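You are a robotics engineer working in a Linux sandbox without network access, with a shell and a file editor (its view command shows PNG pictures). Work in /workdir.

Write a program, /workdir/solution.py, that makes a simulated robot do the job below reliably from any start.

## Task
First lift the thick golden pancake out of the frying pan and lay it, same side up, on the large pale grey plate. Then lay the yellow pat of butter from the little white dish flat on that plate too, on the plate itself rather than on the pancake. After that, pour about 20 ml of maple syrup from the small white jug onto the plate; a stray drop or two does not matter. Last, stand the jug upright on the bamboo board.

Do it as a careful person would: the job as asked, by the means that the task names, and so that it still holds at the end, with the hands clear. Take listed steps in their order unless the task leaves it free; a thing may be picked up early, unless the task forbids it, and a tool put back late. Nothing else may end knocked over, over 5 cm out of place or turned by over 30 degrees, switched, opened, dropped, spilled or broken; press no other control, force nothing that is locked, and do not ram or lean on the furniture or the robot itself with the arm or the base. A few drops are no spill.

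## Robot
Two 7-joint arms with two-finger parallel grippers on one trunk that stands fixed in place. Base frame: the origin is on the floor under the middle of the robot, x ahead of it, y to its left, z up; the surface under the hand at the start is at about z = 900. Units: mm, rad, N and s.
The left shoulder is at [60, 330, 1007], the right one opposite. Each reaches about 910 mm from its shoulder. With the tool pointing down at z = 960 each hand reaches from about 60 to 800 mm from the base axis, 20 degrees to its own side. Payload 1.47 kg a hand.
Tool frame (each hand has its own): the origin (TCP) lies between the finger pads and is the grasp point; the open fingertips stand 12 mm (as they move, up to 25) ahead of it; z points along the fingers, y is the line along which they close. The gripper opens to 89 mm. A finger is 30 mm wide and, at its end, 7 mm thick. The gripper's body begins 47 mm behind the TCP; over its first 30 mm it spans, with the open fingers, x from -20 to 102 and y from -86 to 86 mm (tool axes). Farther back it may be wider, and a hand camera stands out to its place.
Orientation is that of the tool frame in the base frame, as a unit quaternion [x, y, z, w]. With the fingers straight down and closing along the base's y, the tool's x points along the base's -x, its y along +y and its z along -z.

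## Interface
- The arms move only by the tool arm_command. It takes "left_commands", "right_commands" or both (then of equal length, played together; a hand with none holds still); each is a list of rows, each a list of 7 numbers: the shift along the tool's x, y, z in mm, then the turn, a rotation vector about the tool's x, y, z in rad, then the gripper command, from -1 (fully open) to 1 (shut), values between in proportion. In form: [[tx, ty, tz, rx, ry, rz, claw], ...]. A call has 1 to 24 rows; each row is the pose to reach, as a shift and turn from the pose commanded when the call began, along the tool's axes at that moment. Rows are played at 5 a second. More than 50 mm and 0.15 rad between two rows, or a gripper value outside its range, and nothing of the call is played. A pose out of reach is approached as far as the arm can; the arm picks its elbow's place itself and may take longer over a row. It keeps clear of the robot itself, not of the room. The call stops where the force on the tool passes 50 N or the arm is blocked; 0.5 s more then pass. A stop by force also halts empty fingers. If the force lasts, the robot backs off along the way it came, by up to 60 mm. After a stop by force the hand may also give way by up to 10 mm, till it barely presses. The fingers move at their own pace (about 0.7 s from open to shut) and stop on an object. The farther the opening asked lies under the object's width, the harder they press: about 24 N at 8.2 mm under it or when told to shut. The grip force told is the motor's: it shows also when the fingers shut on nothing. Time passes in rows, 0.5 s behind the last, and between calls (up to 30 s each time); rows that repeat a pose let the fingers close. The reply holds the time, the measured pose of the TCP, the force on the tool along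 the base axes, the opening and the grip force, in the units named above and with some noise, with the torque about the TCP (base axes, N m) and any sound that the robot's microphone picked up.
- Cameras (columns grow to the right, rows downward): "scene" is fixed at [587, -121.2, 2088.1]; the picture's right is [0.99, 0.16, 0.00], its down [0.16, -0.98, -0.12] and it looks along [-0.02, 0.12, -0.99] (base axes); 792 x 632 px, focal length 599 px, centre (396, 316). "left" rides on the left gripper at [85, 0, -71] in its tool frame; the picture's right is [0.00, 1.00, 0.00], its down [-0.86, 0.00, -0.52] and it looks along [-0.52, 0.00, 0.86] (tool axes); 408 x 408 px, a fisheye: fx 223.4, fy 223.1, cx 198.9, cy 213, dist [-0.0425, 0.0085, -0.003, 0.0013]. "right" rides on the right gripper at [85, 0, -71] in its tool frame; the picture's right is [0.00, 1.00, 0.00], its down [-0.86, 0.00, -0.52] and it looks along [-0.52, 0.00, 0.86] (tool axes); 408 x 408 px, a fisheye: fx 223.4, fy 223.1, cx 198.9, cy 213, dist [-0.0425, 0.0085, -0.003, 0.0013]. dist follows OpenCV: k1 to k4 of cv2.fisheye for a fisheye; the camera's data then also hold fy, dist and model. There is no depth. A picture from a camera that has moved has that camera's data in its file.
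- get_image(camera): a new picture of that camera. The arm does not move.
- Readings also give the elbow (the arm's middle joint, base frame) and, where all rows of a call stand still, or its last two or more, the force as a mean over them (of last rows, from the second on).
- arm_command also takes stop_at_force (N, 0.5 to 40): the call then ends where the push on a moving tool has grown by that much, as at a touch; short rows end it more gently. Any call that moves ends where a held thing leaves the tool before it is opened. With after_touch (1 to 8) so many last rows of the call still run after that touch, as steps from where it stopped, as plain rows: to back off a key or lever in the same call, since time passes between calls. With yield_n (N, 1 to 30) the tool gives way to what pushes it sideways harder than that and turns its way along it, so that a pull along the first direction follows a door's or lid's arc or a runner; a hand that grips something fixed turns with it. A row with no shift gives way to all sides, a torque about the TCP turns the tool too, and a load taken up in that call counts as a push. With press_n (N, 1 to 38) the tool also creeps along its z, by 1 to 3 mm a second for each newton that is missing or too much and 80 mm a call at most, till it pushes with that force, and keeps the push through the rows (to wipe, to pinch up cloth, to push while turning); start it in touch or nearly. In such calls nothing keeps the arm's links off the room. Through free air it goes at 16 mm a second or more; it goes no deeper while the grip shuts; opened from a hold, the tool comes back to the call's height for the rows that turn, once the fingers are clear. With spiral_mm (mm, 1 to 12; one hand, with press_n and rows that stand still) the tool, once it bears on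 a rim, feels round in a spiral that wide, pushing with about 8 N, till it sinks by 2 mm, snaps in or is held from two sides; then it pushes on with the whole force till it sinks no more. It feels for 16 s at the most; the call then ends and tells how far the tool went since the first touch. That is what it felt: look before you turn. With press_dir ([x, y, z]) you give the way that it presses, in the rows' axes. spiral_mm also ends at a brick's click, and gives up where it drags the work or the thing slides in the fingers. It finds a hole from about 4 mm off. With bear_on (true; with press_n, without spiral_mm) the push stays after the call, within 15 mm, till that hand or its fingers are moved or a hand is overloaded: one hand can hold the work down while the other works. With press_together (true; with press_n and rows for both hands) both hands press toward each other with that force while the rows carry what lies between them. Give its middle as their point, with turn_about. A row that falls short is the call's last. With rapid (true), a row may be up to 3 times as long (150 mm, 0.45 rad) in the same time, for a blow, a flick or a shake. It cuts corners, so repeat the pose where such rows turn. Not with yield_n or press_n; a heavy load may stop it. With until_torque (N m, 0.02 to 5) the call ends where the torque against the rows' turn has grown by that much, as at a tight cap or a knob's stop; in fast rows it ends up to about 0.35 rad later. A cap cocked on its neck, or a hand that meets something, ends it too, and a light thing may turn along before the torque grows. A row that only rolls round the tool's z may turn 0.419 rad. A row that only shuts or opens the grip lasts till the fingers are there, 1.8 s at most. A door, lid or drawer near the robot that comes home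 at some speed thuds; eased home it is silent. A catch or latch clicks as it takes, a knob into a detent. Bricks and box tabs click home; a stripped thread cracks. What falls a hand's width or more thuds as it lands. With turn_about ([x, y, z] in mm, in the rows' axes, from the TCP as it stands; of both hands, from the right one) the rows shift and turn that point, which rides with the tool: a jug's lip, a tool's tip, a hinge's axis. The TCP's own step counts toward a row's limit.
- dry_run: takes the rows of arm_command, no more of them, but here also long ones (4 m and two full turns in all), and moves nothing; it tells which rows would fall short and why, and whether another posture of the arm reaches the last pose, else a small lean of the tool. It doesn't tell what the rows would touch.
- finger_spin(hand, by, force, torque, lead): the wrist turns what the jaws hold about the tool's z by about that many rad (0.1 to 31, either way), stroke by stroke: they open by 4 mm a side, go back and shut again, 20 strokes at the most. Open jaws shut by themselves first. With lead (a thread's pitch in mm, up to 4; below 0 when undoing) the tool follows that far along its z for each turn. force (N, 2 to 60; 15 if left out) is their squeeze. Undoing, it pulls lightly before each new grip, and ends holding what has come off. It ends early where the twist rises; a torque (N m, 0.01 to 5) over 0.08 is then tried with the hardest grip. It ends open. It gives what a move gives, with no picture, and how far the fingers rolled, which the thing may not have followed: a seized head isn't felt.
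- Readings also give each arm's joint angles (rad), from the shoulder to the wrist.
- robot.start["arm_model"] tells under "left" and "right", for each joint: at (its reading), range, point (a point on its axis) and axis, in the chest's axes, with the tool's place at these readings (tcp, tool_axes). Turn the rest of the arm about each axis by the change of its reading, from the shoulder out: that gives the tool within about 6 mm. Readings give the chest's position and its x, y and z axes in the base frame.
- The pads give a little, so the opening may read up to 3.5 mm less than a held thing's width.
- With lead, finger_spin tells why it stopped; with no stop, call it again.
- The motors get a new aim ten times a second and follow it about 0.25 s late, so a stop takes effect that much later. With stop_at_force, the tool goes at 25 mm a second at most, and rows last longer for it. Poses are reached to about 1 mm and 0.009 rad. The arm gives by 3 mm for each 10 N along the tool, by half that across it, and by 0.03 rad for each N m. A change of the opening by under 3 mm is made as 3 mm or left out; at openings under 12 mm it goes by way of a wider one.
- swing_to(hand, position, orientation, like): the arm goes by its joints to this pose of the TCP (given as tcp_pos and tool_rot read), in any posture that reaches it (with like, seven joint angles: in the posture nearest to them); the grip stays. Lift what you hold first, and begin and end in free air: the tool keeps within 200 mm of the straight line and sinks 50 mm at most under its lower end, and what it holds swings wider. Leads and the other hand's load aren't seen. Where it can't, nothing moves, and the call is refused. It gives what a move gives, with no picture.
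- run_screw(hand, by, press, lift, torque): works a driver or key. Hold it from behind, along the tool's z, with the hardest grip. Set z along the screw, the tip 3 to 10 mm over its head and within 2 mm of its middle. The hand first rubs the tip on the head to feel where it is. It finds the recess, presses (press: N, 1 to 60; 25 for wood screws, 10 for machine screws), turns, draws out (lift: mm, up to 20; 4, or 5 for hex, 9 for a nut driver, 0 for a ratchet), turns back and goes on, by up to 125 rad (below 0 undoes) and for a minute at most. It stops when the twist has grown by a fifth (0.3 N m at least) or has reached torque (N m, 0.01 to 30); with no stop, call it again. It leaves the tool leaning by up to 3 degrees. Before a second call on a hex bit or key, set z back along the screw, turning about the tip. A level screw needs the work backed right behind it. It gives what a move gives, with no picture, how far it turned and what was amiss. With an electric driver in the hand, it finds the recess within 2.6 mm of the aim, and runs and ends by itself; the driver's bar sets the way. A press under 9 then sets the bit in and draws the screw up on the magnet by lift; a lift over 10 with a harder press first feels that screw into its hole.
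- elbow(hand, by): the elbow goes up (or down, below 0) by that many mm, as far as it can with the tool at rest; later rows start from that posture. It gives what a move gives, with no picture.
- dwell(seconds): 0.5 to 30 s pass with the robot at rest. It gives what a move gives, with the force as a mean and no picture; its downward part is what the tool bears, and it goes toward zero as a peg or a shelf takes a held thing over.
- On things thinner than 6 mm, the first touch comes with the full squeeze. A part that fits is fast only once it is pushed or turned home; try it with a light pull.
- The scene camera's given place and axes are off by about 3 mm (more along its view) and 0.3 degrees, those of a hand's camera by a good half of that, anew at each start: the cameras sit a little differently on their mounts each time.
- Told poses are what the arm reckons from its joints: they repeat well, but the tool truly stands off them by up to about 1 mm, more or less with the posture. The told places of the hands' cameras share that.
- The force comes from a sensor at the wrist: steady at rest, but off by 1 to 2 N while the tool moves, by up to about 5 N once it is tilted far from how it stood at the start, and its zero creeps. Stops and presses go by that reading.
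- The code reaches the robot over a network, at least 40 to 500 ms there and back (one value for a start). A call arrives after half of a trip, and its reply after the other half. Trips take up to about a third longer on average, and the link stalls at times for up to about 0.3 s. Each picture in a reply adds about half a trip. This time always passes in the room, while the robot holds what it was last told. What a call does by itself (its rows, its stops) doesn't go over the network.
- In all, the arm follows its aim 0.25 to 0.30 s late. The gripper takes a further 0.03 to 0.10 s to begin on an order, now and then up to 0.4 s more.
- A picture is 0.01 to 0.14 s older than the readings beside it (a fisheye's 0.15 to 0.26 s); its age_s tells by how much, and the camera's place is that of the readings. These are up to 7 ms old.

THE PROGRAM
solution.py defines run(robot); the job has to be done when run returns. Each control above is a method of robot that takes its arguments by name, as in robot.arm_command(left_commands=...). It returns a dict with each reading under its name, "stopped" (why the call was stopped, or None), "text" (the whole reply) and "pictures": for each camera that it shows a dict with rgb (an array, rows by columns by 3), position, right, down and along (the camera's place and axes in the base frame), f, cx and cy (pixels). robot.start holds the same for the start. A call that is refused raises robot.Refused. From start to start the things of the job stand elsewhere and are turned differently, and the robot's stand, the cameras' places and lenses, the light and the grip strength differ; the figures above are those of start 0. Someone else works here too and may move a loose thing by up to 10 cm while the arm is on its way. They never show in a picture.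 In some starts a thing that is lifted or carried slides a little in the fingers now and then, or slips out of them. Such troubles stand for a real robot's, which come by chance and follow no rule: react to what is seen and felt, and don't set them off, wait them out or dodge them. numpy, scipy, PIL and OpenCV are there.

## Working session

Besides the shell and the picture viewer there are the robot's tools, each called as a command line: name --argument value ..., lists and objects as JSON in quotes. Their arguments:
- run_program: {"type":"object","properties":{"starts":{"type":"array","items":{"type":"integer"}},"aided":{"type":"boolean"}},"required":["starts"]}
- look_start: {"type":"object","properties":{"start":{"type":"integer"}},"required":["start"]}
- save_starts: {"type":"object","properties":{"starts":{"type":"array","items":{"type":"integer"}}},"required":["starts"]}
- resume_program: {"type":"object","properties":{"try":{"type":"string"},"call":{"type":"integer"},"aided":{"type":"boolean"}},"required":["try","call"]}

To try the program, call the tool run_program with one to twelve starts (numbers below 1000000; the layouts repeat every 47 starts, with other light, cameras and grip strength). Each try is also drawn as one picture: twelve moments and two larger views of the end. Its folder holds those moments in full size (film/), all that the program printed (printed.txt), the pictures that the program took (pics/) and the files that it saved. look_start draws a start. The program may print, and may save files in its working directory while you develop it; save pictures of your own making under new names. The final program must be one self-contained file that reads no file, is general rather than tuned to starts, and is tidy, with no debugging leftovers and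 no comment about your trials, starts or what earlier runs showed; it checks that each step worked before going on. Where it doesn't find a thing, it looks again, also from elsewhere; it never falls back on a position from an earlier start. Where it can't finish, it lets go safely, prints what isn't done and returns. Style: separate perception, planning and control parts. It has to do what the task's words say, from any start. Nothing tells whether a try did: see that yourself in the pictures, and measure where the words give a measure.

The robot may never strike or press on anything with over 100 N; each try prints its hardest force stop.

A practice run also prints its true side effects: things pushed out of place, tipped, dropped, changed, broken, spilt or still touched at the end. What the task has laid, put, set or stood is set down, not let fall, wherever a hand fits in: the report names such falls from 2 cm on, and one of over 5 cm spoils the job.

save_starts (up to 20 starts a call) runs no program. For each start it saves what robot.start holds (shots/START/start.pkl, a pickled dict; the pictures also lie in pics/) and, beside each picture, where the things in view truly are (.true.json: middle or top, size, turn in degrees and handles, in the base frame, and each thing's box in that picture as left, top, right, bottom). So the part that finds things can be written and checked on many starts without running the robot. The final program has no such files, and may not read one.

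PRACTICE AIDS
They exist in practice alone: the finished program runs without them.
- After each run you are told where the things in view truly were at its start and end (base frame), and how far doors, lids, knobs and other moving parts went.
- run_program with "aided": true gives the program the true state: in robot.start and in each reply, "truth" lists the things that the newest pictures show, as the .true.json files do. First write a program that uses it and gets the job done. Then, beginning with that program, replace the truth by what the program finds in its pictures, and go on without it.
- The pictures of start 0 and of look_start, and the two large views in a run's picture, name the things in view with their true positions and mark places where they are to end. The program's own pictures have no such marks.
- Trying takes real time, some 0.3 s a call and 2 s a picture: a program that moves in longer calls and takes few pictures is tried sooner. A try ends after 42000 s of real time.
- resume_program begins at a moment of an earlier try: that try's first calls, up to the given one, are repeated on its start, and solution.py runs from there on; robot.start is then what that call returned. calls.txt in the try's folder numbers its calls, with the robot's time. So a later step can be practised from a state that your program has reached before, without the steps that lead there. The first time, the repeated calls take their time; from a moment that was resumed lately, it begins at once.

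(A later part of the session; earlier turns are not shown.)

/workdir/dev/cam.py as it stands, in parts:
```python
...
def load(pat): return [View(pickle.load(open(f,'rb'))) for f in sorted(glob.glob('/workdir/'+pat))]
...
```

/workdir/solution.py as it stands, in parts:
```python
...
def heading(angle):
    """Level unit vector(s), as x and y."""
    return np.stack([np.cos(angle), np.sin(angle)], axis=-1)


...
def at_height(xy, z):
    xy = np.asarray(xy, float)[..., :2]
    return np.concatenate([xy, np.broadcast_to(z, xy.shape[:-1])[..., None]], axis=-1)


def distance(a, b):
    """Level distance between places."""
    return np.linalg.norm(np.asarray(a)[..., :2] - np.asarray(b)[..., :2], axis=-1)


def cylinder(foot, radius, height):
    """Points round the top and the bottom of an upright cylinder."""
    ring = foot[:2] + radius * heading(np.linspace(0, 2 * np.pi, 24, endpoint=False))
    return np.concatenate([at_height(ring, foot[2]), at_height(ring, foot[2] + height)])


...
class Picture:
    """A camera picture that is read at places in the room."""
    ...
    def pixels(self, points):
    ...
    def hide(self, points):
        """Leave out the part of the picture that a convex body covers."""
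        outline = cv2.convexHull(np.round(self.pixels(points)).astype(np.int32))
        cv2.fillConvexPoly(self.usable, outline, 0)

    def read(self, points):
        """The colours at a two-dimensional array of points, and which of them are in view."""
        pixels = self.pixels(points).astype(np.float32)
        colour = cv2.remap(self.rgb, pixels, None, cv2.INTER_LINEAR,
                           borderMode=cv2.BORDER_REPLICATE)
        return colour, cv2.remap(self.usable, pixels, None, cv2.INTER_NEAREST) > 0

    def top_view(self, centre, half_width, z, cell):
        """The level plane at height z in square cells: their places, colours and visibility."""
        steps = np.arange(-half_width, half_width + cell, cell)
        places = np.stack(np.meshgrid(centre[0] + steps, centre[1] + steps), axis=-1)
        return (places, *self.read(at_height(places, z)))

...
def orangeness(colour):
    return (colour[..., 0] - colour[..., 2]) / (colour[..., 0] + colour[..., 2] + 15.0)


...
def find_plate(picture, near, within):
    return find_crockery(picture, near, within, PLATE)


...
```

```bash
cd /workdir; grep -n "pick_jug" runs/016_start11/log.txt | head -3; awk '/pick_jug/{f=1} f' runs/016_start11/log.txt | grep -v "^[0-9]* [0-9.]* pour_syrup" | head -90 | cut -c1-170
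```

```text
75:53 91.0 rest<pick_jug l 301 500 1197 Fz 0.0 gap 88.8 0.1 
77:54 94.6 travel<pick_jug r 485 -210 1034 Fz -0.1 gap 88.8 0.0 
80:56 96.5 travel<pick_jug r 493 -219 1034 Fz 0.0 gap 88.8 0.2 
53 91.0 rest<pick_jug l 301 500 1197 Fz 0.0 gap 88.8 0.1 
    find_jug 539.6 -195.6 900 yaw 16 [0.63, 0.32, 0.31, 0.29] 0.16s
54 94.6 travel<pick_jug r 485 -210 1034 Fz -0.1 gap 88.8 0.0 
55 PIC 17 right pancake=521,111,923 plate=481,95,912 pat=437,137,912 jug=531,-207,940/0
    find_jug 546.5 -203.7 900 yaw 16 [0.73, 0.3, 0.21, 0.2] 0.10s
56 96.5 travel<pick_jug r 493 -219 1034 Fz 0.0 gap 88.8 0.2 
57 PIC 18 right pancake=521,111,923 plate=481,95,912 pat=437,137,912 jug=531,-207,940/0
    find_jug 546.2 -204.2 900 yaw 14 [0.75, 0.3, 0.23] 0.08s
58 98.7 set_gap<pick_jug r 493 -219 1034 Fz -0.1 gap 75.9 0.1 
59 100.2 pick_jug<pour_syrup r 540 -207 1018 Fz 0.2 gap 75.9 0.1 
60 104.2 pick_jug<pour_syrup r 539 -206 942 Fz 0.2 gap 75.9 0.1 
61 106.2 set_gap<pick_jug r 539 -205 942 Fz 0.1 gap 59.7 28.3 
62 109.0 pick_jug<pour_syrup r 539 -206 1026 Fz -3.4 gap 59.7 28.4 
63 112.4 approach<bring_to_plate r 382 -4 1027 Fz -3.2 gap 59.7 28.3 
64 PIC 19 right pancake=521,111,923 plate=481,95,912 pat=437,137,912 jug=376,-10,1026/0
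    find_plate 482.7 92.5 906 yaw 0  0.02s
65 114.4 approach<bring_to_plate r 382 -9 1026 Fz -3.3 gap 59.7 27.6 
66 PIC 20 right pancake=521,111,923 plate=481,95,912 pat=437,137,912 jug=376,-14,1024/0
    find_plate 483.3 95.5 906 yaw 0  0.02s
67 116.2 approach<bring_to_plate r 383 -6 1027 Fz -3.1 gap 59.7 27.9 
68 PIC 21 right pancake=521,111,923 plate=481,95,912 pat=437,137,912 jug=377,-11,1025/0
    find_plate 482.2 92.1 906 yaw 0  0.02s
69 118.1 approach<bring_to_plate r 382 -8 1027 Fz -3.2 gap 59.7 27.8 
70 PIC 22 right pancake=521,111,923 plate=481,95,912 pat=437,137,912 jug=376,-14,1025/0
    find_plate 482.9 95.5 906 yaw 0  0.02s
71 120.1 approach<bring_to_plate r 382 -6 1026 Fz -3.3 gap 59.7 27.5 
72 PIC 23 right pancake=521,111,923 plate=481,95,912 pat=437,137,912 jug=377,-11,1025/1
    find_plate 480.8 92.0 906 yaw 0  0.02s
73 122.0 approach<bring_to_plate r 380 -8 1027 Fz -3.4 gap 59.7 28.3 
74 PIC 24 right pancake=521,111,923 plate=481,95,912 pat=437,137,912 jug=374,-14,1025/0
    find_plate 481.2 96.6 906 yaw 0  0.02s
75 124.0 approach<bring_to_plate r 381 -5 1026 Fz -3.2 gap 59.7 27.5 
76 PIC 25 right pancake=521,111,923 plate=481,95,912 pat=437,137,912 jug=375,-11,1024/0
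    find_plate 482.8 95.1 906 yaw 0  0.02s
81 PIC 26 right pancake=521,111,923 plate=481,95,912 pat=437,137,912 jug=436,122,1002/32
    find_plate 479.1 91.4 906 yaw 0  0.02s
    puddle_area 0.0  0.01s
    METER 32.8 0 0.0
84 PIC 27 right pancake=521,111,923 plate=481,95,912 pat=437,137,912 jug=434,123,1005/36
    find_plate 479.4 91.0 906 yaw 0  0.02s
    puddle_area 0.0  0.01s
    METER 35.9 0 0.0
87 PIC 28 right pancake=521,111,923 plate=481,95,912 pat=437,137,912 jug=435,122,1005/39
    find_plate 484.0 88.2 906 yaw 0  0.02s
    puddle_area 0.0  0.01s
    METER 38.9 0 0.0
90 PIC 29 right pancake=521,111,923 plate=481,95,912 pat=437,137,912 jug=434,123,1005/41
    find_plate 482.1 88.7 906 yaw 0  0.02s
    puddle_area 0.0  0.01s
    METER 42.0 0 0.0
93 PIC 30 right pancake=521,111,923 plate=481,95,912 pat=437,137,912 jug=435,122,1006/45
    find_plate 484.3 88.5 906 yaw 0  0.02s
    puddle_area 0.0  0.01s
    METER 45.0 0 0.0
96 PIC 31 right pancake=521,111,923 plate=481,95,912 pat=437,137,912 jug=435,122,1006/48
    find_plate 484.7 87.5 906 yaw 0  0.02s
    puddle_area 0.0  0.01s
    METER 48.1 0 0.0
99 PIC 32 right pancake=521,111,923 plate=481,95,912 pat=437,137,912 jug=435,122,1006/51
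    find_plate 485.3 88.2 906 yaw 0  0.02s
    puddle_area 0.0  0.01s
    METER 51.1 0 0.0
102 PIC 33 right pancake=521,111,923 plate=481,95,912 pat=437,137,912 jug=435,120,1006/54
    find_plate 484.2 87.1 906 yaw 0  0.02s
    puddle_area 0.0  0.01s
    METER 54.0 0 0.0
105 PIC 34 right pancake=521,111,923 plate=481,95,912 pat=437,137,912 jug=435,120,1004/57
    find_plate 484.9 86.6 906 yaw 0  0.02s
    puddle_area 0.0  0.01s
    METER 57.0 0 0.0
108 PIC 35 right pancake=521,111,923 plate=481,95,912 pat=437,137,912 jug=436,119,1004/60
    find_plate 485.2 86.3 906 yaw 0  0.02s
    puddle_area 0.0  0.01s
    METER 59.9 0 0.0
111 PIC 36 right pancake=521,111,923 plate=481,95,912 pat=437,137,912 jug=436,118,1003/62
    find_plate 485.6 86.0 906 yaw 0  0.02s
    puddle_area 2688.2126979396535  0.01s
    METER 62.7 2688 6.7
114 PIC 37 right pancake=521,111,923 plate=481,95,912 pat=437,137,912 jug=438,117,1002/66
    find_plate 486.6 85.6 906 yaw 0  0.02s
    puddle_area 4680.021911810648  0.01s
    METER 66.2 4680 13.8
117 PIC 38 right pancake=521,111,923 plate=481,95,912 pat=437,137,912 jug=437,115,1002/69
    find_plate 488.1 85.7 906 yaw 0  0.02s
    puddle_area 5556.5914803668575  0.01s
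    METER 69.0 5557 16.7
120 PIC 39 right pancake=521,111,923 plate=481,95,912 pat=437,137,912 jug=438,114,1002/70
    find_plate 488.2 86.4 906 yaw 0  0.02s
    puddle_area 5970.784484660135  0.01s
    METER 70.6 5971 17.9
```

```bash
cd /workdir; for s in 0 11 25; do echo == $s; grep -E "METER|PIC" runs/016_start$s/log.txt | grep -B1 METER | grep -v "^--" | paste - - | awk '{print $3, $8, $9,$10,$11,$12}' | awk '$5>0' | head -24 | tr '\n' ';'; echo; done; cat dev/pm.py; cat dev/pud.py | head -50
```

```text
== 0
34 jug=321,182,1000/58 METER 66.3 1026 2.6;35 jug=322,181,998/61 METER 69.2 3531 8.5;36 jug=323,180,1001/64 METER 72.0 4746 14.2;37 jug=324,178,1007/67 METER 75.1 5480 16.4;38 jug=325,178,1009/69 METER 76.8 5823 17.5;39 jug=324,177,1013/70 METER 78.2 5645 16.9;40 jug=326,175,1015/72 METER 79.4 5835 17.5;41 jug=326,175,1016/73 METER 80.7 5813 17.4;42 jug=326,175,1019/74 METER 82.1 5725 17.2;43 jug=326,173,1021/76 METER 83.4 5721 17.2;44 jug=328,173,1023/77 METER 84.7 5579 16.7;
== 11
36 jug=436,118,1003/62 METER 62.7 2688 6.7;37 jug=438,117,1002/66 METER 66.2 4680 13.8;38 jug=437,115,1002/69 METER 69.0 5557 16.7;39 jug=438,114,1002/70 METER 70.6 5971 17.9;40 jug=438,114,1002/71 METER 71.6 6100 18.3;41 jug=439,113,1003/72 METER 72.2 6100 18.3;42 jug=439,112,1005/73 METER 73.4 5955 17.9;43 jug=438,113,1007/74 METER 74.3 5839 17.5;44 jug=439,112,1010/75 METER 75.4 5777 17.3;45 jug=439,111,1011/77 METER 76.7 5863 17.6;46 jug=439,110,1014/78 METER 78.0 5626 16.9;71 jug=439,107,1023/84 METER 84.1 64 0.2;
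== 25
33 jug=382,181,1002/53 METER 59.9 684 1.7;34 jug=383,180,1001/56 METER 62.9 3268 7.9;35 jug=383,179,1001/59 METER 65.9 4843 13.8;36 jug=383,178,1000/62 METER 68.7 5332 16.0;37 jug=385,177,1002/64 METER 70.9 5644 16.9;38 jug=384,177,1005/66 METER 72.2 5337 16.0;39 jug=385,176,1008/68 METER 74.3 5506 16.5;
import sys
from cam import *;from mont import mont
fs=[f for p in sys.argv[3:] for f in sorted(glob.glob('/workdir/runs/'+p))]
mont([pickle.load(open(f,'rb'))['rgb'][...,::-1] if f.endswith('pkl') else cv2.imread(f) for f in fs],'/tmp/m.png',int(sys.argv[1]),float(sys.argv[2]),[f[14:] for f in fs])
from cam import *
import sys,os
exec(open('lib0.py').read())
for s in range(4):
    print('start',s)
    for f in sorted(glob.glob(f'/workdir/runs/012_start{s}/p*pkl')):
        v=View(pickle.load(open(f,'rb')));tag=os.path.basename(f)[5:-4]
        T=things(v.p)
        if 'serving plate' in T and s<2: pl=T['serving plate']['centre']
        if s>=2: pl=[400,-100]
        if not any(k in tag for k in('_t','back','end','wait','lift')):continue
        im=v.plane([pl[0],pl[1],908 if s<2 else 902],[1,0,0],[0,1,0],100,.5)
        lab=cv2.cvtColor(cv2.GaussianBlur(im,(0,0),1),cv2.COLOR_BGR2LAB).astype(float)
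        m=lab[...,2]-128>(22 if s<2 else 14)
        j=T.get('syrup jug',{})
        if m.sum()>10 or 'lift' in tag or '0' in tag:print('  ',tag,j.get('tilt'),int(m.sum()/4),np.median(im[m],0).astype(int) if m.any() and 'right_t' not in tag else '',end=';')
    print()
```

```bash
cd /workdir/dev; python pm.py 4 1.0 '016_start11/p02[2]*pkl' '016_start11/p03[5-9]*pkl' '016_start11/p04[036]*pkl' '016_start0/p03[57]*pkl' '016_start0/p044*pkl'
```

```text
(no output)
```

View /tmp/m.png

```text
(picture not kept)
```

```bash
cd /workdir; for s in 0 25; do echo == $s; awk '/pick_jug/{f=1} f' runs/016_start$s/log.txt | grep -v -E "^[0-9]* [0-9.]* pour_syrup|find_plate|puddle_area" | sed -e 's/pancake=.*jug=/jug=/' | head -34 | cut -c1-120; done; grep -n "left the tool" runs/016_start*/log.txt | cut -c1-160
```

```text
== 0
53 65.8 rest<pick_jug l 300 500 1197 Fz 0.1 gap 88.5 0.2 
    find_jug 436.8 -201.1 900 yaw 91 [0.71, 0.36, 0.34, 0.27] 0.15s
54 69.5 travel<pick_jug r 437 -256 1034 Fz 0.6 gap 88.8 0.0 
55 PIC 17 right jug=439,-214,940/0
    find_jug 441.9 -199.1 900 yaw 91 [0.7, 0.27, 0.22, 0.11] 0.11s
56 70.5 travel<pick_jug r 443 -254 1035 Fz 0.4 gap 88.8 0.1 
57 PIC 18 right jug=439,-214,940/0
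    find_jug 441.9 -199.1 900 yaw 89 [0.71, 0.31, 0.2, 0.13] 0.11s
58 71.7 set_gap<pick_jug r 443 -255 1034 Fz 0.4 gap 75.9 0.1 
59 72.9 pick_jug<pour_syrup r 441 -206 1016 Fz 0.3 gap 75.9 0.0 
60 76.4 pick_jug<pour_syrup r 442 -207 943 Fz 0.5 gap 75.9 0.0 
61 77.6 set_gap<pick_jug r 442 -207 943 Fz 0.2 gap 59.6 23.9 
62 79.4 pick_jug<pour_syrup r 443 -207 998 Fz 0.2 gap 49.6 0.0 ): the held thing left the tool; the commanded 
63 80.1 set_gap<recover r 443 -207 998 Fz 1.1 gap 48.7 23.6 
64 81.2 set_down<put_back r 442 -207 998 Fz 0.9 gap 48.7 24.0 ): the force on the tool changed by as much as 
65 82.3 set_gap<set_down r 442 -207 998 Fz 0.3 gap 88.5 0.0 
66 84.9 set_down<put_back r 442 -207 1098 Fz 0.3 gap 88.5 0.1 
67 85.7 set_gap<recover r 442 -207 1098 Fz 0.2 gap 88.5 0.1 
68 87.1 travel<pick_jug r 441 -255 1034 Fz 0.4 gap 88.5 0.0 
69 PIC 19 right jug=442,-209,940/0
    find_jug 445.6 -194.0 900 yaw 87 [0.69, 0.25, 0.22, 0.15] 0.09s
70 88.0 travel<pick_jug r 443 -249 1036 Fz 0.4 gap 88.5 0.0 
71 PIC 20 right jug=442,-209,940/0
    find_jug 446.2 -194.0 900 yaw 85 [0.69, 0.23, 0.15, 0.14] 0.10s
72 89.2 set_gap<pick_jug r 443 -249 1034 Fz 0.5 gap 75.6 0.0 
73 90.4 pick_jug<pour_syrup r 446 -201 1017 Fz 0.5 gap 75.6 0.1 
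74 94.0 pick_jug<pour_syrup r 446 -201 943 Fz 0.7 gap 75.6 0.2 
75 95.5 set_gap<pick_jug r 446 -201 942 Fz 0.4 gap 59.6 24.2 
76 97.8 pick_jug<pour_syrup r 446 -201 1027 Fz -2.8 gap 59.6 23.6 
77 101.2 approach<bring_to_plate r 298 43 1028 Fz -2.7 gap 59.1 23.3 
78 PIC 21 right jug=292,37,1023/3
79 102.2 approach<bring_to_plate r 300 43 1026 Fz -2.7 gap 59.1 23.6 
80 PIC 22 right jug=295,37,1022/3
85 PIC 23 right jug=319,184,1000/30
== 25
56 86.5 rest<pick_jug l 300 500 1198 Fz -0.6 gap 88.8 0.0 
    find_jug 494.4 -161.2 900 yaw -150 [0.76, 0.39, 0.32, 0.29] 0.16s
57 92.0 travel<pick_jug r 540 -131 1033 Fz -0.4 gap 88.8 0.1 
58 PIC 19 right jug=499,-152,940/0
    find_jug 483.6 -159.7 900 yaw -150 [0.86, 0.24, 0.24, 0.22] 0.10s
59 93.7 travel<pick_jug r 530 -130 1034 Fz -0.2 gap 88.8 0.1 
60 PIC 20 right jug=499,-152,940/0
    find_jug 484.1 -159.5 900 yaw -151 [0.85, 0.29, 0.22, 0.2] 0.10s
61 95.6 set_gap<pick_jug r 530 -130 1034 Fz -0.2 gap 75.9 0.1 
62 97.1 pick_jug<pour_syrup r 491 -156 1018 Fz -0.3 gap 75.9 0.0 
63 101.1 pick_jug<pour_syrup r 490 -156 941 Fz -0.3 gap 75.9 0.1 
64 102.8 set_gap<pick_jug r 490 -156 941 Fz 0.0 gap 59.1 27.7 
65 105.5 pick_jug<pour_syrup r 490 -155 1027 Fz -4.1 gap 59.1 27.6 
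66 111.2 approach<bring_to_plate r 412 -49 1026 Fz -3.9 gap 58.8 26.8 
67 116.1 approach<bring_to_plate r 348 39 1027 Fz -3.8 gap 58.5 25.4 
68 PIC 21 right jug=340,34,1023/3
69 117.8 approach<bring_to_plate r 355 39 1027 Fz -3.3 gap 58.5 26.0 
70 PIC 22 right jug=347,34,1023/3
71 119.5 approach<bring_to_plate r 351 39 1026 Fz -2.9 gap 58.5 25.4 
72 PIC 23 right jug=344,34,1022/4
77 PIC 24 right jug=381,184,1001/28
    METER 32.8 0 0.0
80 PIC 25 right jug=382,183,1001/31
    METER 35.7 0 0.0
83 PIC 26 right jug=380,184,1001/34
    METER 38.9 0 0.0
86 PIC 27 right jug=381,184,1002/37
    METER 41.9 0 0.0
89 PIC 28 right jug=380,184,1003/40
    METER 44.8 0 0.0
92 PIC 29 right jug=381,183,1003/43
    METER 47.7 0 0.0
95 PIC 30 right jug=381,183,1002/44
    METER 50.8 0 0.0
runs/016_start0/log.txt:87:62 79.4 pick_jug<pour_syrup r 443 -207 998 Fz 0.2 gap 49.6 0.0 ): the held thing left the tool; the commanded 
runs/016_start0/log.txt:495:286 450.6 pour_syrup r 322 175 1000 Fz -0.1 gap 13.2 18.9 ): the held thing left the tool; the commanded 
```

```bash
cd /workdir; awk '/pick_jug/{f=1} f' runs/016_start13/log.txt | sed -e 's/pancake=.*plate=/plate=/' | head -40 | cut -c1-120; cat runs/016_start*/printed.txt | cut -c1-150
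```

```text
53 83.2 rest<pick_jug l 300 500 1197 Fz -0.3 gap 88.7 0.0 
    find_jug 307.4 5.4 900 yaw 167 [0.55, 0.28, 0.27, 0.21] 0.16s
54 89.0 travel<pick_jug r 361 -7 1034 Fz -0.1 gap 88.7 0.0 
55 90.1 travel<pick_jug r 361 -7 1034 Fz 0.1 gap 88.7 0.0 
56 PIC 17 right plate=390,200,912 pat=347,245,912 jug=323,9,940/0
    find_jug 305.0 11.7 900 yaw 166 [0.73, 0.3, 0.29, 0.28] 0.11s
57 91.8 travel<pick_jug r 359 -1 1034 Fz 0.2 gap 88.7 0.1 
58 PIC 18 right plate=390,200,912 pat=347,245,912 jug=323,9,940/0
    find_jug 305.3 11.6 900 yaw 167 [0.73, 0.3, 0.28, 0.27] 0.10s
59 93.7 set_gap<pick_jug r 359 -1 1034 Fz 0.2 gap 76.0 0.2 
60 95.2 pick_jug<pour_syrup r 312 10 1017 Fz 0.0 gap 76.0 0.1 
61 99.0 pick_jug<pour_syrup r 312 10 942 Fz 0.2 gap 76.0 0.1 
62 101.0 set_gap<pick_jug r 312 10 943 Fz 3.1 gap 59.2 25.9 
63 103.6 pick_jug<pour_syrup r 312 10 1027 Fz -3.1 gap 59.2 25.9 
64 109.3 approach<bring_to_plate r 314 80 1028 Fz -3.3 gap 59.2 25.4 
65 PIC 19 right plate=390,200,912 pat=347,245,912 jug=309,71,1025/0
    find_plate 383.0 200.6 906 yaw 0  0.02s
66 110.9 approach<bring_to_plate r 309 79 1027 Fz -3.4 gap 59.2 25.4 
67 PIC 20 right plate=390,200,912 pat=347,245,912 jug=305,70,1025/0
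    find_plate 391.2 202.4 906 yaw 0  0.02s
68 112.5 approach<bring_to_plate r 315 82 1028 Fz -3.0 gap 59.2 25.4 
69 PIC 21 right plate=390,200,912 pat=347,245,912 jug=311,71,1023/3
    find_plate 383.7 200.5 906 yaw 0  0.02s
70 114.1 approach<bring_to_plate r 310 79 1028 Fz -3.4 gap 59.2 25.4 
71 PIC 22 right plate=390,200,912 pat=347,245,912 jug=306,69,1023/3
    find_plate 391.1 202.4 906 yaw 0  0.02s
72 115.6 approach<bring_to_plate r 316 81 1027 Fz -3.0 gap 59.2 25.6 
73 PIC 23 right plate=390,200,912 pat=347,245,912 jug=312,70,1022/2
    find_plate 383.2 200.7 906 yaw 0  0.02s
74 117.1 approach<bring_to_plate r 309 80 1028 Fz -3.3 gap 59.2 25.1 
75 PIC 24 right plate=390,200,912 pat=347,245,912 jug=305,69,1023/3
    find_plate 390.6 202.5 906 yaw 0  0.02s
76 118.7 approach<bring_to_plate r 315 82 1028 Fz -3.2 gap 59.2 25.3 
77 PIC 25 right plate=390,200,912 pat=347,245,912 jug=311,71,1023/3
    find_plate 383.0 199.9 906 yaw 0  0.02s
78 120.3 approach<bring_to_plate r 309 78 1027 Fz -2.9 gap 59.2 25.2 
79 PIC 26 right plate=390,200,912 pat=347,245,912 jug=305,67,1022/3
    find_plate 391.7 201.3 906 yaw 0  0.02s
80 PIC 27 scene plate=390,200,912 pat=347,245,912 jug=305,67,1022/3
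    find_plate 390.6 194.2 906 yaw 0  0.03s
Could not pour the syrup at this attempt: the load slipped
Could not pour the syrup at this attempt: no more syrup comes
Could not pour the syrup at this attempt: no more syrup comes
Could not pour the syrup at this attempt: no more syrup comes
Could not pour the syrup at this attempt: the load slipped
Not done: pour the syrup; stand the jug on the board
Could not pour the syrup at this attempt: no more syrup comes
Could not pour the syrup at this attempt: no more syrup comes
Could not pour the syrup at this attempt: no more syrup comes
Could not pour the syrup at this attempt: no more syrup comes
Could not pour the syrup at this attempt: no more syrup comes
Not done: pour the syrup; stand the jug on the board
Could not pour the syrup at this attempt: the plate is not to be seen
Could not pour the syrup at this attempt: the plate is not to be seen
Could not pour the syrup at this attempt: the plate is not to be seen
Could not pour the syrup at this attempt: the plate is not to be seen
Could not pour the syrup at this attempt: the plate is not to be seen
Not done: pour the syrup; stand the jug on the board
Could not pour the syrup at this attempt: no more syrup comes
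Could not pour the syrup at this attempt: no more syrup comes
Could not pour the syrup at this attempt: no more syrup comes
Could not pour the syrup at this attempt: no more syrup comes
Could not pour the syrup at this attempt: no more syrup comes
Not done: pour the syrup; stand the jug on the board
```

```bash
cd /workdir/dev; cat > inhand.py <<'E'
import sys,glob,pickle,numpy as np
from scipy.spatial.transform import Rotation as R
def things(p):
    t=p.get('truth') or []
    t=t.get('things',t) if isinstance(t,dict) else t
    return {x['name']:x for x in t}
if __name__=='__main__':
  for run in sys.argv[1:]:
    print('==',run);last=None
    for f in sorted(glob.glob(f'/workdir/runs/{run}/p*_right_*.pkl')):
        p=pickle.load(open(f,'rb'));r=p['read'];j=things(p).get('syrup jug')
        if not j or r['right_finger_gap']>62: continue
        A=R.from_quat(r['right_tool_rot']).as_matrix();c=(np.array(j['centre'])-r['right_tcp_pos'])@A
        lean=np.degrees(np.arctan2(A[2,0],-A[2,2]))
        key=(r['right_finger_gap'],)
        if last is None or abs(key[0]-last[0])>0.15: print(f[-32:-24],r['clock'],'gap',key[0],'c',c.round(0),'tilt',j['tilt'],'cmd',round(20-lean));last=key
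  print(j)
E
python inhand.py 016_start0 016_start25 016_start13 016_start11
```

```text
== 016_start0
t0/p021_ 101.2 gap 59.1 c [-10.  -2.   2.] tilt 3 cmd 0
t0/p023_ 113.7 gap 58.5 c [-10.  -2.   2.] tilt 30 cmd 33
t0/p045_ 226.8 gap 58.0 c [ 1. -1.  4.] tilt 13 cmd 0
t0/p047_ 238.9 gap 57.7 c [ 3. -1.  3.] tilt 20 cmd 31
t0/p061_ 304.6 gap 57.1 c [ 6. -1.  4.] tilt 62 cmd 73
== 016_start25
25/p021_ 116.1 gap 58.5 c [-9. -3.  1.] tilt 3 cmd 0
25/p088_ 520.4 gap 57.9 c [-10.  -4.   3.] tilt 10 cmd 0
25/p125_ 734.9 gap 57.6 c [-13.  -5.   4.] tilt 56 cmd 69
25/p126_ 740.5 gap 57.9 c [-12.  -4.   5.] tilt 59 cmd 72
25/p127_ 746.2 gap 57.6 c [-10.  -4.   5.] tilt 59 cmd 75
== 016_start13
13/p019_ 109.3 gap 59.2 c [-11.   1.  -1.] tilt 0 cmd 0
13/p078_ 199.7 gap 58.3 c [-12.   3.   1.] tilt 5 cmd 0
== 016_start11
11/p019_ 112.4 gap 59.7 c [-8. -0. -2.] tilt 0 cmd 0
{'name': 'syrup jug', 'centre': [440.0, 107.0, 1023.0], 'size': [92.0, 60.0, 80.0], 'yaw': 94.0, 'tilt': 84, 'foot_top_z': [972.0, 1074.0], 'handles': [[443.0, 101.0, 1066.0]]}
```

```bash
cd /workdir/dev; cat > t1.py <<'E'
import sys;sys.path.insert(0,'/workdir')
from solution import *
import pickle,glob
from inhand import things
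ims=[]
for f in sorted(glob.glob('/workdir/runs/016_start13/p0[12]*_right_bring*.pkl'))[:4]:
    p=pickle.load(open(f,'rb'));P=Picture(p);r=p['read']
    print(p['age_s'],np.round(p['position'],1),np.round(p['along'],3),r['right_tcp_pos'])
    for near in ([383,200],[391,202],[390,190]): print('   ',find_plate(P,np.array(near,float),130))
    im=cv2.resize(p['rgb'][...,::-1].copy(),None,fx=2,fy=2)
    c=np.array(things(p)['serving plate']['centre'][:2])
    for u in P.pixels(at_height(c+117*heading(np.linspace(0,6.28,60)),924.)): cv2.circle(im,tuple(np.round(u*2+.5).astype(int)),1,(0,0,255),-1)
    ims.append(im[:560])
cv2.imwrite('/tmp/m.png',np.hstack(ims[:2]))
E
python t1.py
```

```text
0.215 [ 342.3  128.7 1122.1] [-0.101 -0.17  -0.98 ] [313.6, 80.2, 1027.8]
    Sighting(xy=array([391.19682841, 202.06842413]), z=906.0, yaw=0.0)
    Sighting(xy=array([391.60881979, 201.19092925]), z=906.0, yaw=0.0)
    Sighting(xy=array([390.9696661 , 202.12999291]), z=906.0, yaw=0.0)
0.218 [ 337.8  127.6 1121.6] [-0.1  -0.17 -0.98] [309.0, 79.2, 1026.8]
    Sighting(xy=array([392.0293545 , 200.54419833]), z=906.0, yaw=0.0)
    Sighting(xy=array([392.33675982, 199.56517282]), z=906.0, yaw=0.0)
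    Sighting(xy=array([391.23648457, 201.87986912]), z=906.0, yaw=0.0)
0.211 [ 344.2  129.2 1123.1] [-0.1   -0.163 -0.982] [315.3, 81.9, 1027.8]
    None
    Sighting(xy=array([390.7581166 , 202.54721875]), z=906.0, yaw=0.0)
    Sighting(xy=array([391.46772193, 201.78776351]), z=906.0, yaw=0.0)
0.224 [ 338.8  126.5 1123. ] [-0.1   -0.162 -0.982] [310.0, 79.2, 1028.3]
    Sighting(xy=array([391.36252097, 201.55586291]), z=906.0, yaw=0.0)
    None
    Sighting(xy=array([391.43230049, 201.5749933 ]), z=906.0, yaw=0.0)
```

View /tmp/m.png

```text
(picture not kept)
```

```bash
cd /workdir/dev; cat > t2.py <<'E'
import sys;sys.path.insert(0,'/workdir')
from solution import *
import pickle,glob,json,collections
from inhand import things
S=collections.defaultdict(collections.Counter)
for f in glob.glob('/workdir/shots/*/pics/*scene*.true.json'):
    t=json.load(open(f));t=t.get('things',t) if isinstance(t,dict) else t
    for x in t: S[x['name']][tuple(x['size']) if 'size' in x else None]+=1
for k in S:
    if any(w in k for w in('plate','jug','cake','butter','dish')):print(k,dict(S[k]))
def free(P,xy,R=115,z=924.):
    rays = heading(np.linspace(0, 2 * np.pi, 90, endpoint=False))
    for band in (12.0, 5.0):
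        radii = R + np.arange(-band, band + 0.5, 0.5)
        colour, seen = P.read(at_height(xy + rays[:, None] * radii[:, None], z))
        fall = -ndimage.gaussian_filter1d(colour.min(axis=-1), 2.0, axis=1, order=1, mode="nearest")
        edges = xy + rays * radii[fall.argmax(axis=1), None]
        sharp = seen.all(axis=1) & (fall.max(axis=1) > 2.0)
        for _ in range(10):
            miss = distance(edges, xy) - R
            w = sharp / (1 + (miss / 2.0) ** 2)
            d=np.linalg.lstsq(np.c_[rays,np.ones(90)] * w[:, None], miss * w, rcond=None)[0]
            xy=xy+d[:2];R+=d[2]
    return xy,R,(sharp&(abs(miss)<1.5)).sum()
for run in sorted(glob.glob('/workdir/runs/01[346]_start*')):
  for f in sorted(glob.glob(run+'/p*inspect*.pkl'))[:1]+sorted(glob.glob(run+'/p*left_bring*.pkl'))[:1]+sorted(glob.glob(run+'/p*right_bring*.pkl'))[:1]:
    p=pickle.load(open(f,'rb'));P=Picture(p);T=things(p).get('serving plate')
    if not T: continue
    c=np.array(T['centre'][:2]);xy,R,n=free(P,c)
    print(f[14:-4],T['size'],'h',round(p['position'][2]-924),'f',p['f'],(xy-c).round(1),round(R,1),n)
E
python t2.py
```

```text
golden pancake {None: 35}
serving plate {(234.0, 234.0, 25.0): 35}
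butter pat {None: 35}
syrup jug {(92.0, 60.0, 80.0): 35}
butter dish {(100.0, 98.0, 20.0): 35}
014_start0/p001_left_inspect_plate [234.0, 234.0, 25.0] h 221 f 223.4 [0.7 0.2] 116.0 84
014_start11/p001_left_inspect_plate [234.0, 234.0, 25.0] h 220 f 223.4 [0.4 0.2] 116.4 86
014_start13/p001_left_inspect_plate [234.0, 234.0, 25.0] h 221 f 223.4 [0.8 0.7] 115.1 76
014_start25/p001_left_inspect_plate [234.0, 234.0, 25.0] h 223 f 223.4 [0.1 1. ] 113.1 79
014_start6/p001_left_inspect_plate [234.0, 234.0, 25.0] h 221 f 223.4 [-0.   0.4] 117.1 84
016_start0/p001_left_inspect_plate [234.0, 234.0, 25.0] h 220 f 223.4 [0.9 0.1] 116.0 83
016_start0/p005_left_bring_to_plate [234.0, 234.0, 25.0] h 126 f 223.4 [1.9 0.4] 115.2 57
016_start0/p021_right_bring_to_plate [234.0, 234.0, 25.0] h 199 f 223.4 [ 3.8 -0.2] 117.6 83
016_start11/p001_left_inspect_plate [234.0, 234.0, 25.0] h 219 f 223.4 [0.3 0.1] 116.3 87
016_start11/p005_left_bring_to_plate [234.0, 234.0, 25.0] h 149 f 223.4 [0.4 0.8] 116.6 53
016_start11/p019_right_bring_to_plate [234.0, 234.0, 25.0] h 198 f 223.4 [ 0.4 -0.9] 115.1 86
016_start13/p001_left_inspect_plate [234.0, 234.0, 25.0] h 220 f 223.4 [0.6 0.7] 115.0 76
016_start13/p005_left_bring_to_plate [234.0, 234.0, 25.0] h 127 f 223.4 [2.8 1. ] 114.0 57
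016_start13/p019_right_bring_to_plate [234.0, 234.0, 25.0] h 198 f 223.4 [-2.3 -1.1] 113.0 85
016_start25/p001_left_inspect_plate [234.0, 234.0, 25.0] h 220 f 223.4 [0.4 0.9] 113.1 77
016_start25/p007_left_bring_to_plate [234.0, 234.0, 25.0] h 136 f 223.4 [3.9 2.7] 110.9 55
016_start25/p021_right_bring_to_plate [234.0, 234.0, 25.0] h 198 f 223.4 [ 0.7 -1.1] 115.1 82
```

```bash
cd /workdir/dev; cat > t3.py <<'E'
import sys;sys.path.insert(0,'/workdir')
from solution import *
import pickle,glob,json,collections
from inhand import things
for run,rng in (('016_start11',range(34,48)),('016_start0',range(33,45)),('016_start25',range(32,42))):
  print(run)
  for i in rng:
    f=glob.glob(f'/workdir/runs/{run}/p{i:03d}*pkl')[0]
    p=pickle.load(open(f,'rb'));P=Picture(p);T=things(p);r=p['read']
    A=Rotation.from_quat(r['right_tool_rot']).as_matrix();cmd=20-np.degrees(np.arctan2(A[2,0],-A[2,2]))
    P.hide(cylinder(at_height(T['golden pancake']['centre'],906.),50,36));P.hide(cylinder(at_height(T['butter pat']['centre'],906.),22,14))
    pl=np.array(T['serving plate']['centre'][:2])
    places,col,seen=P.top_view(pl,110,908.,1.)
    seen&=distance(places,pl)<105
    tint=orangeness(col);am=ndimage.binary_erosion(seen&(tint>0.2),iterations=4);bare=seen&(tint<0.08)
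    w=np.median(col[bare],0)
    if am.sum()<10: print(i,round(cmd,1),w);continue
    c=np.median(col[am],0);t=c/w
    print(i,round(cmd,1),T['syrup jug']['tilt'],w,c,(seen&(tint>0.2)).sum(),'lnR/G %.3f lnR/B %.2f R %.2f'%(np.median(np.log(col[am][:,0]/col[am][:,1]))-np.log(w[0]/w[1]),np.log(t[0]/t[2]),t[0]))
E
python t3.py 2>&1 | grep -v Warn
```

```text
016_start11
34 56.8 [196.625  201.8164 200.    ]
35 59.8 [191.57812 196.75    194.96484]
36 62.6 62 [203.2749  208.8125  206.78125] [176.09375 137.5625   69.49219] 2548 lnR/G 0.275 lnR/B 0.95 R 0.87
37 65.9 66 [172.67188 177.34375 175.86523] [139.41309   98.37305   38.109375] 4053 lnR/G 0.381 lnR/B 1.32 R 0.81
38 68.9 69 [183.7041  188.67871 187.52832] [140.78125  92.18359  30.     ] 4764 lnR/G 0.456 lnR/B 1.57 R 0.77
39 70.4 70 [201.16797 206.84277 205.67969] [151.2168   96.1875   30.38916] 5021 lnR/G 0.484 lnR/B 1.63 R 0.75
40 71.4 71 [180.39844 185.46777 184.24316] [133.40771   82.96875   24.541504] 5083 lnR/G 0.506 lnR/B 1.71 R 0.74
41 72.1 72 [188.21875 193.53125 192.25   ] [137.11523   83.04297   23.550781] 5149 lnR/G 0.531 lnR/B 1.78 R 0.73
42 73.1 73 [199.80127 205.20996 204.09375] [143.14258   85.375     23.603516] 5110 lnR/G 0.546 lnR/B 1.82 R 0.72
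43 74.2 74 [190.3711  195.6416  194.31348] [136.03516   80.29492   21.617188] 5076 lnR/G 0.554 lnR/B 1.86 R 0.71
44 75.2 75 [205.42969 211.02148 209.83008] [145.3623    84.53125   22.515625] 4989 lnR/G 0.567 lnR/B 1.89 R 0.71
45 76.5 77 [198.9375  204.1914  202.96094] [139.14355   80.055176  21.3125  ] 5144 lnR/G 0.575 lnR/B 1.90 R 0.70
46 77.9 78 [188.      193.10059 192.     ] [130.125     73.75586   18.414062] 5015 lnR/G 0.590 lnR/B 1.98 R 0.69
47 79.5 [149.03857 153.7544  151.71289]
016_start0
33 63.2 [209.41211 212.53711 211.0249 ]
34 66.3 58 [210.1211  213.08594 210.8125 ] [186.31836 150.33496  86.10449] 910 lnR/G 0.229 lnR/B 0.78 R 0.89
35 69.2 61 [201.49219 204.25    201.7832 ] [163.      115.6084   47.39502] 3410 lnR/G 0.358 lnR/B 1.24 R 0.81
36 71.9 64 [216.92822 219.91016 218.83789] [167.24707  112.375     40.314453] 4276 lnR/G 0.417 lnR/B 1.43 R 0.77
37 75.1 67 [196.28418 199.29736 198.76172] [138.34961  81.40137  20.4375 ] 4824 lnR/G 0.546 lnR/B 1.92 R 0.70
38 76.8 69 [195.875  198.625  198.5083] [135.34766  77.77344  18.71875] 4933 lnR/G 0.567 lnR/B 1.99 R 0.69
39 78.2 70 [196.8125  199.95703 199.375  ] [136.1875   78.43555  18.9375 ] 4857 lnR/G 0.566 lnR/B 1.99 R 0.69
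40 79.4 72 [196.5625  199.66016 199.35938] [135.03125  76.625    18.05664] 4826 lnR/G 0.579 lnR/B 2.03 R 0.69
41 80.7 73 [205.14453 208.60254 208.28125] [137.38086   76.203125  17.464844] 4738 lnR/G 0.602 lnR/B 2.08 R 0.67
42 82.1 74 [196.15723 199.45117 199.20752] [131.71094   72.71875   16.329102] 4616 lnR/G 0.606 lnR/B 2.10 R 0.67
43 83.5 76 [206.37207 209.5586  209.64844] [137.29688   75.77734   17.876465] 4597 lnR/G 0.606 lnR/B 2.05 R 0.67
44 84.7 77 [206.54785 209.71045 209.4961 ] [136.01172   74.32715   17.146484] 4469 lnR/G 0.615 lnR/B 2.09 R 0.66
016_start25
32 56.9 [163.78125 172.79346 174.70312]
33 60.0 53 [179.46875 189.00195 190.87646] [159.73047 143.42188  99.5    ] 236 lnR/G 0.160 lnR/B 0.53 R 0.89
34 63.0 56 [157.6875  166.15625 167.42578] [127.5625    97.600586  47.466797] 3060 lnR/G 0.320 lnR/B 1.05 R 0.81
35 65.9 59 [185.93799 195.60156 197.14258] [142.06201   99.        39.353516] 4196 lnR/G 0.412 lnR/B 1.34 R 0.76
36 68.8 62 [168.14062 176.96875 178.875  ] [118.61621   74.69824   23.408203] 4707 lnR/G 0.517 lnR/B 1.68 R 0.71
37 71.1 64 [174.36523 183.4375  185.78125] [118.28711   73.21875   21.882812] 4916 lnR/G 0.535 lnR/B 1.75 R 0.68
38 72.6 66 [168.25    177.0791  179.12598] [112.70703  69.       19.86914] 4891 lnR/G 0.551 lnR/B 1.80 R 0.67
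39 74.3 68 [168.88281 177.88281 180.25   ] [110.19141   65.94531   18.512695] 4968 lnR/G 0.573 lnR/B 1.85 R 0.65
40 76.1 [117.46875 116.68164 107.5    ]
41 79.1 [112.      111.13086 103.36914]
```

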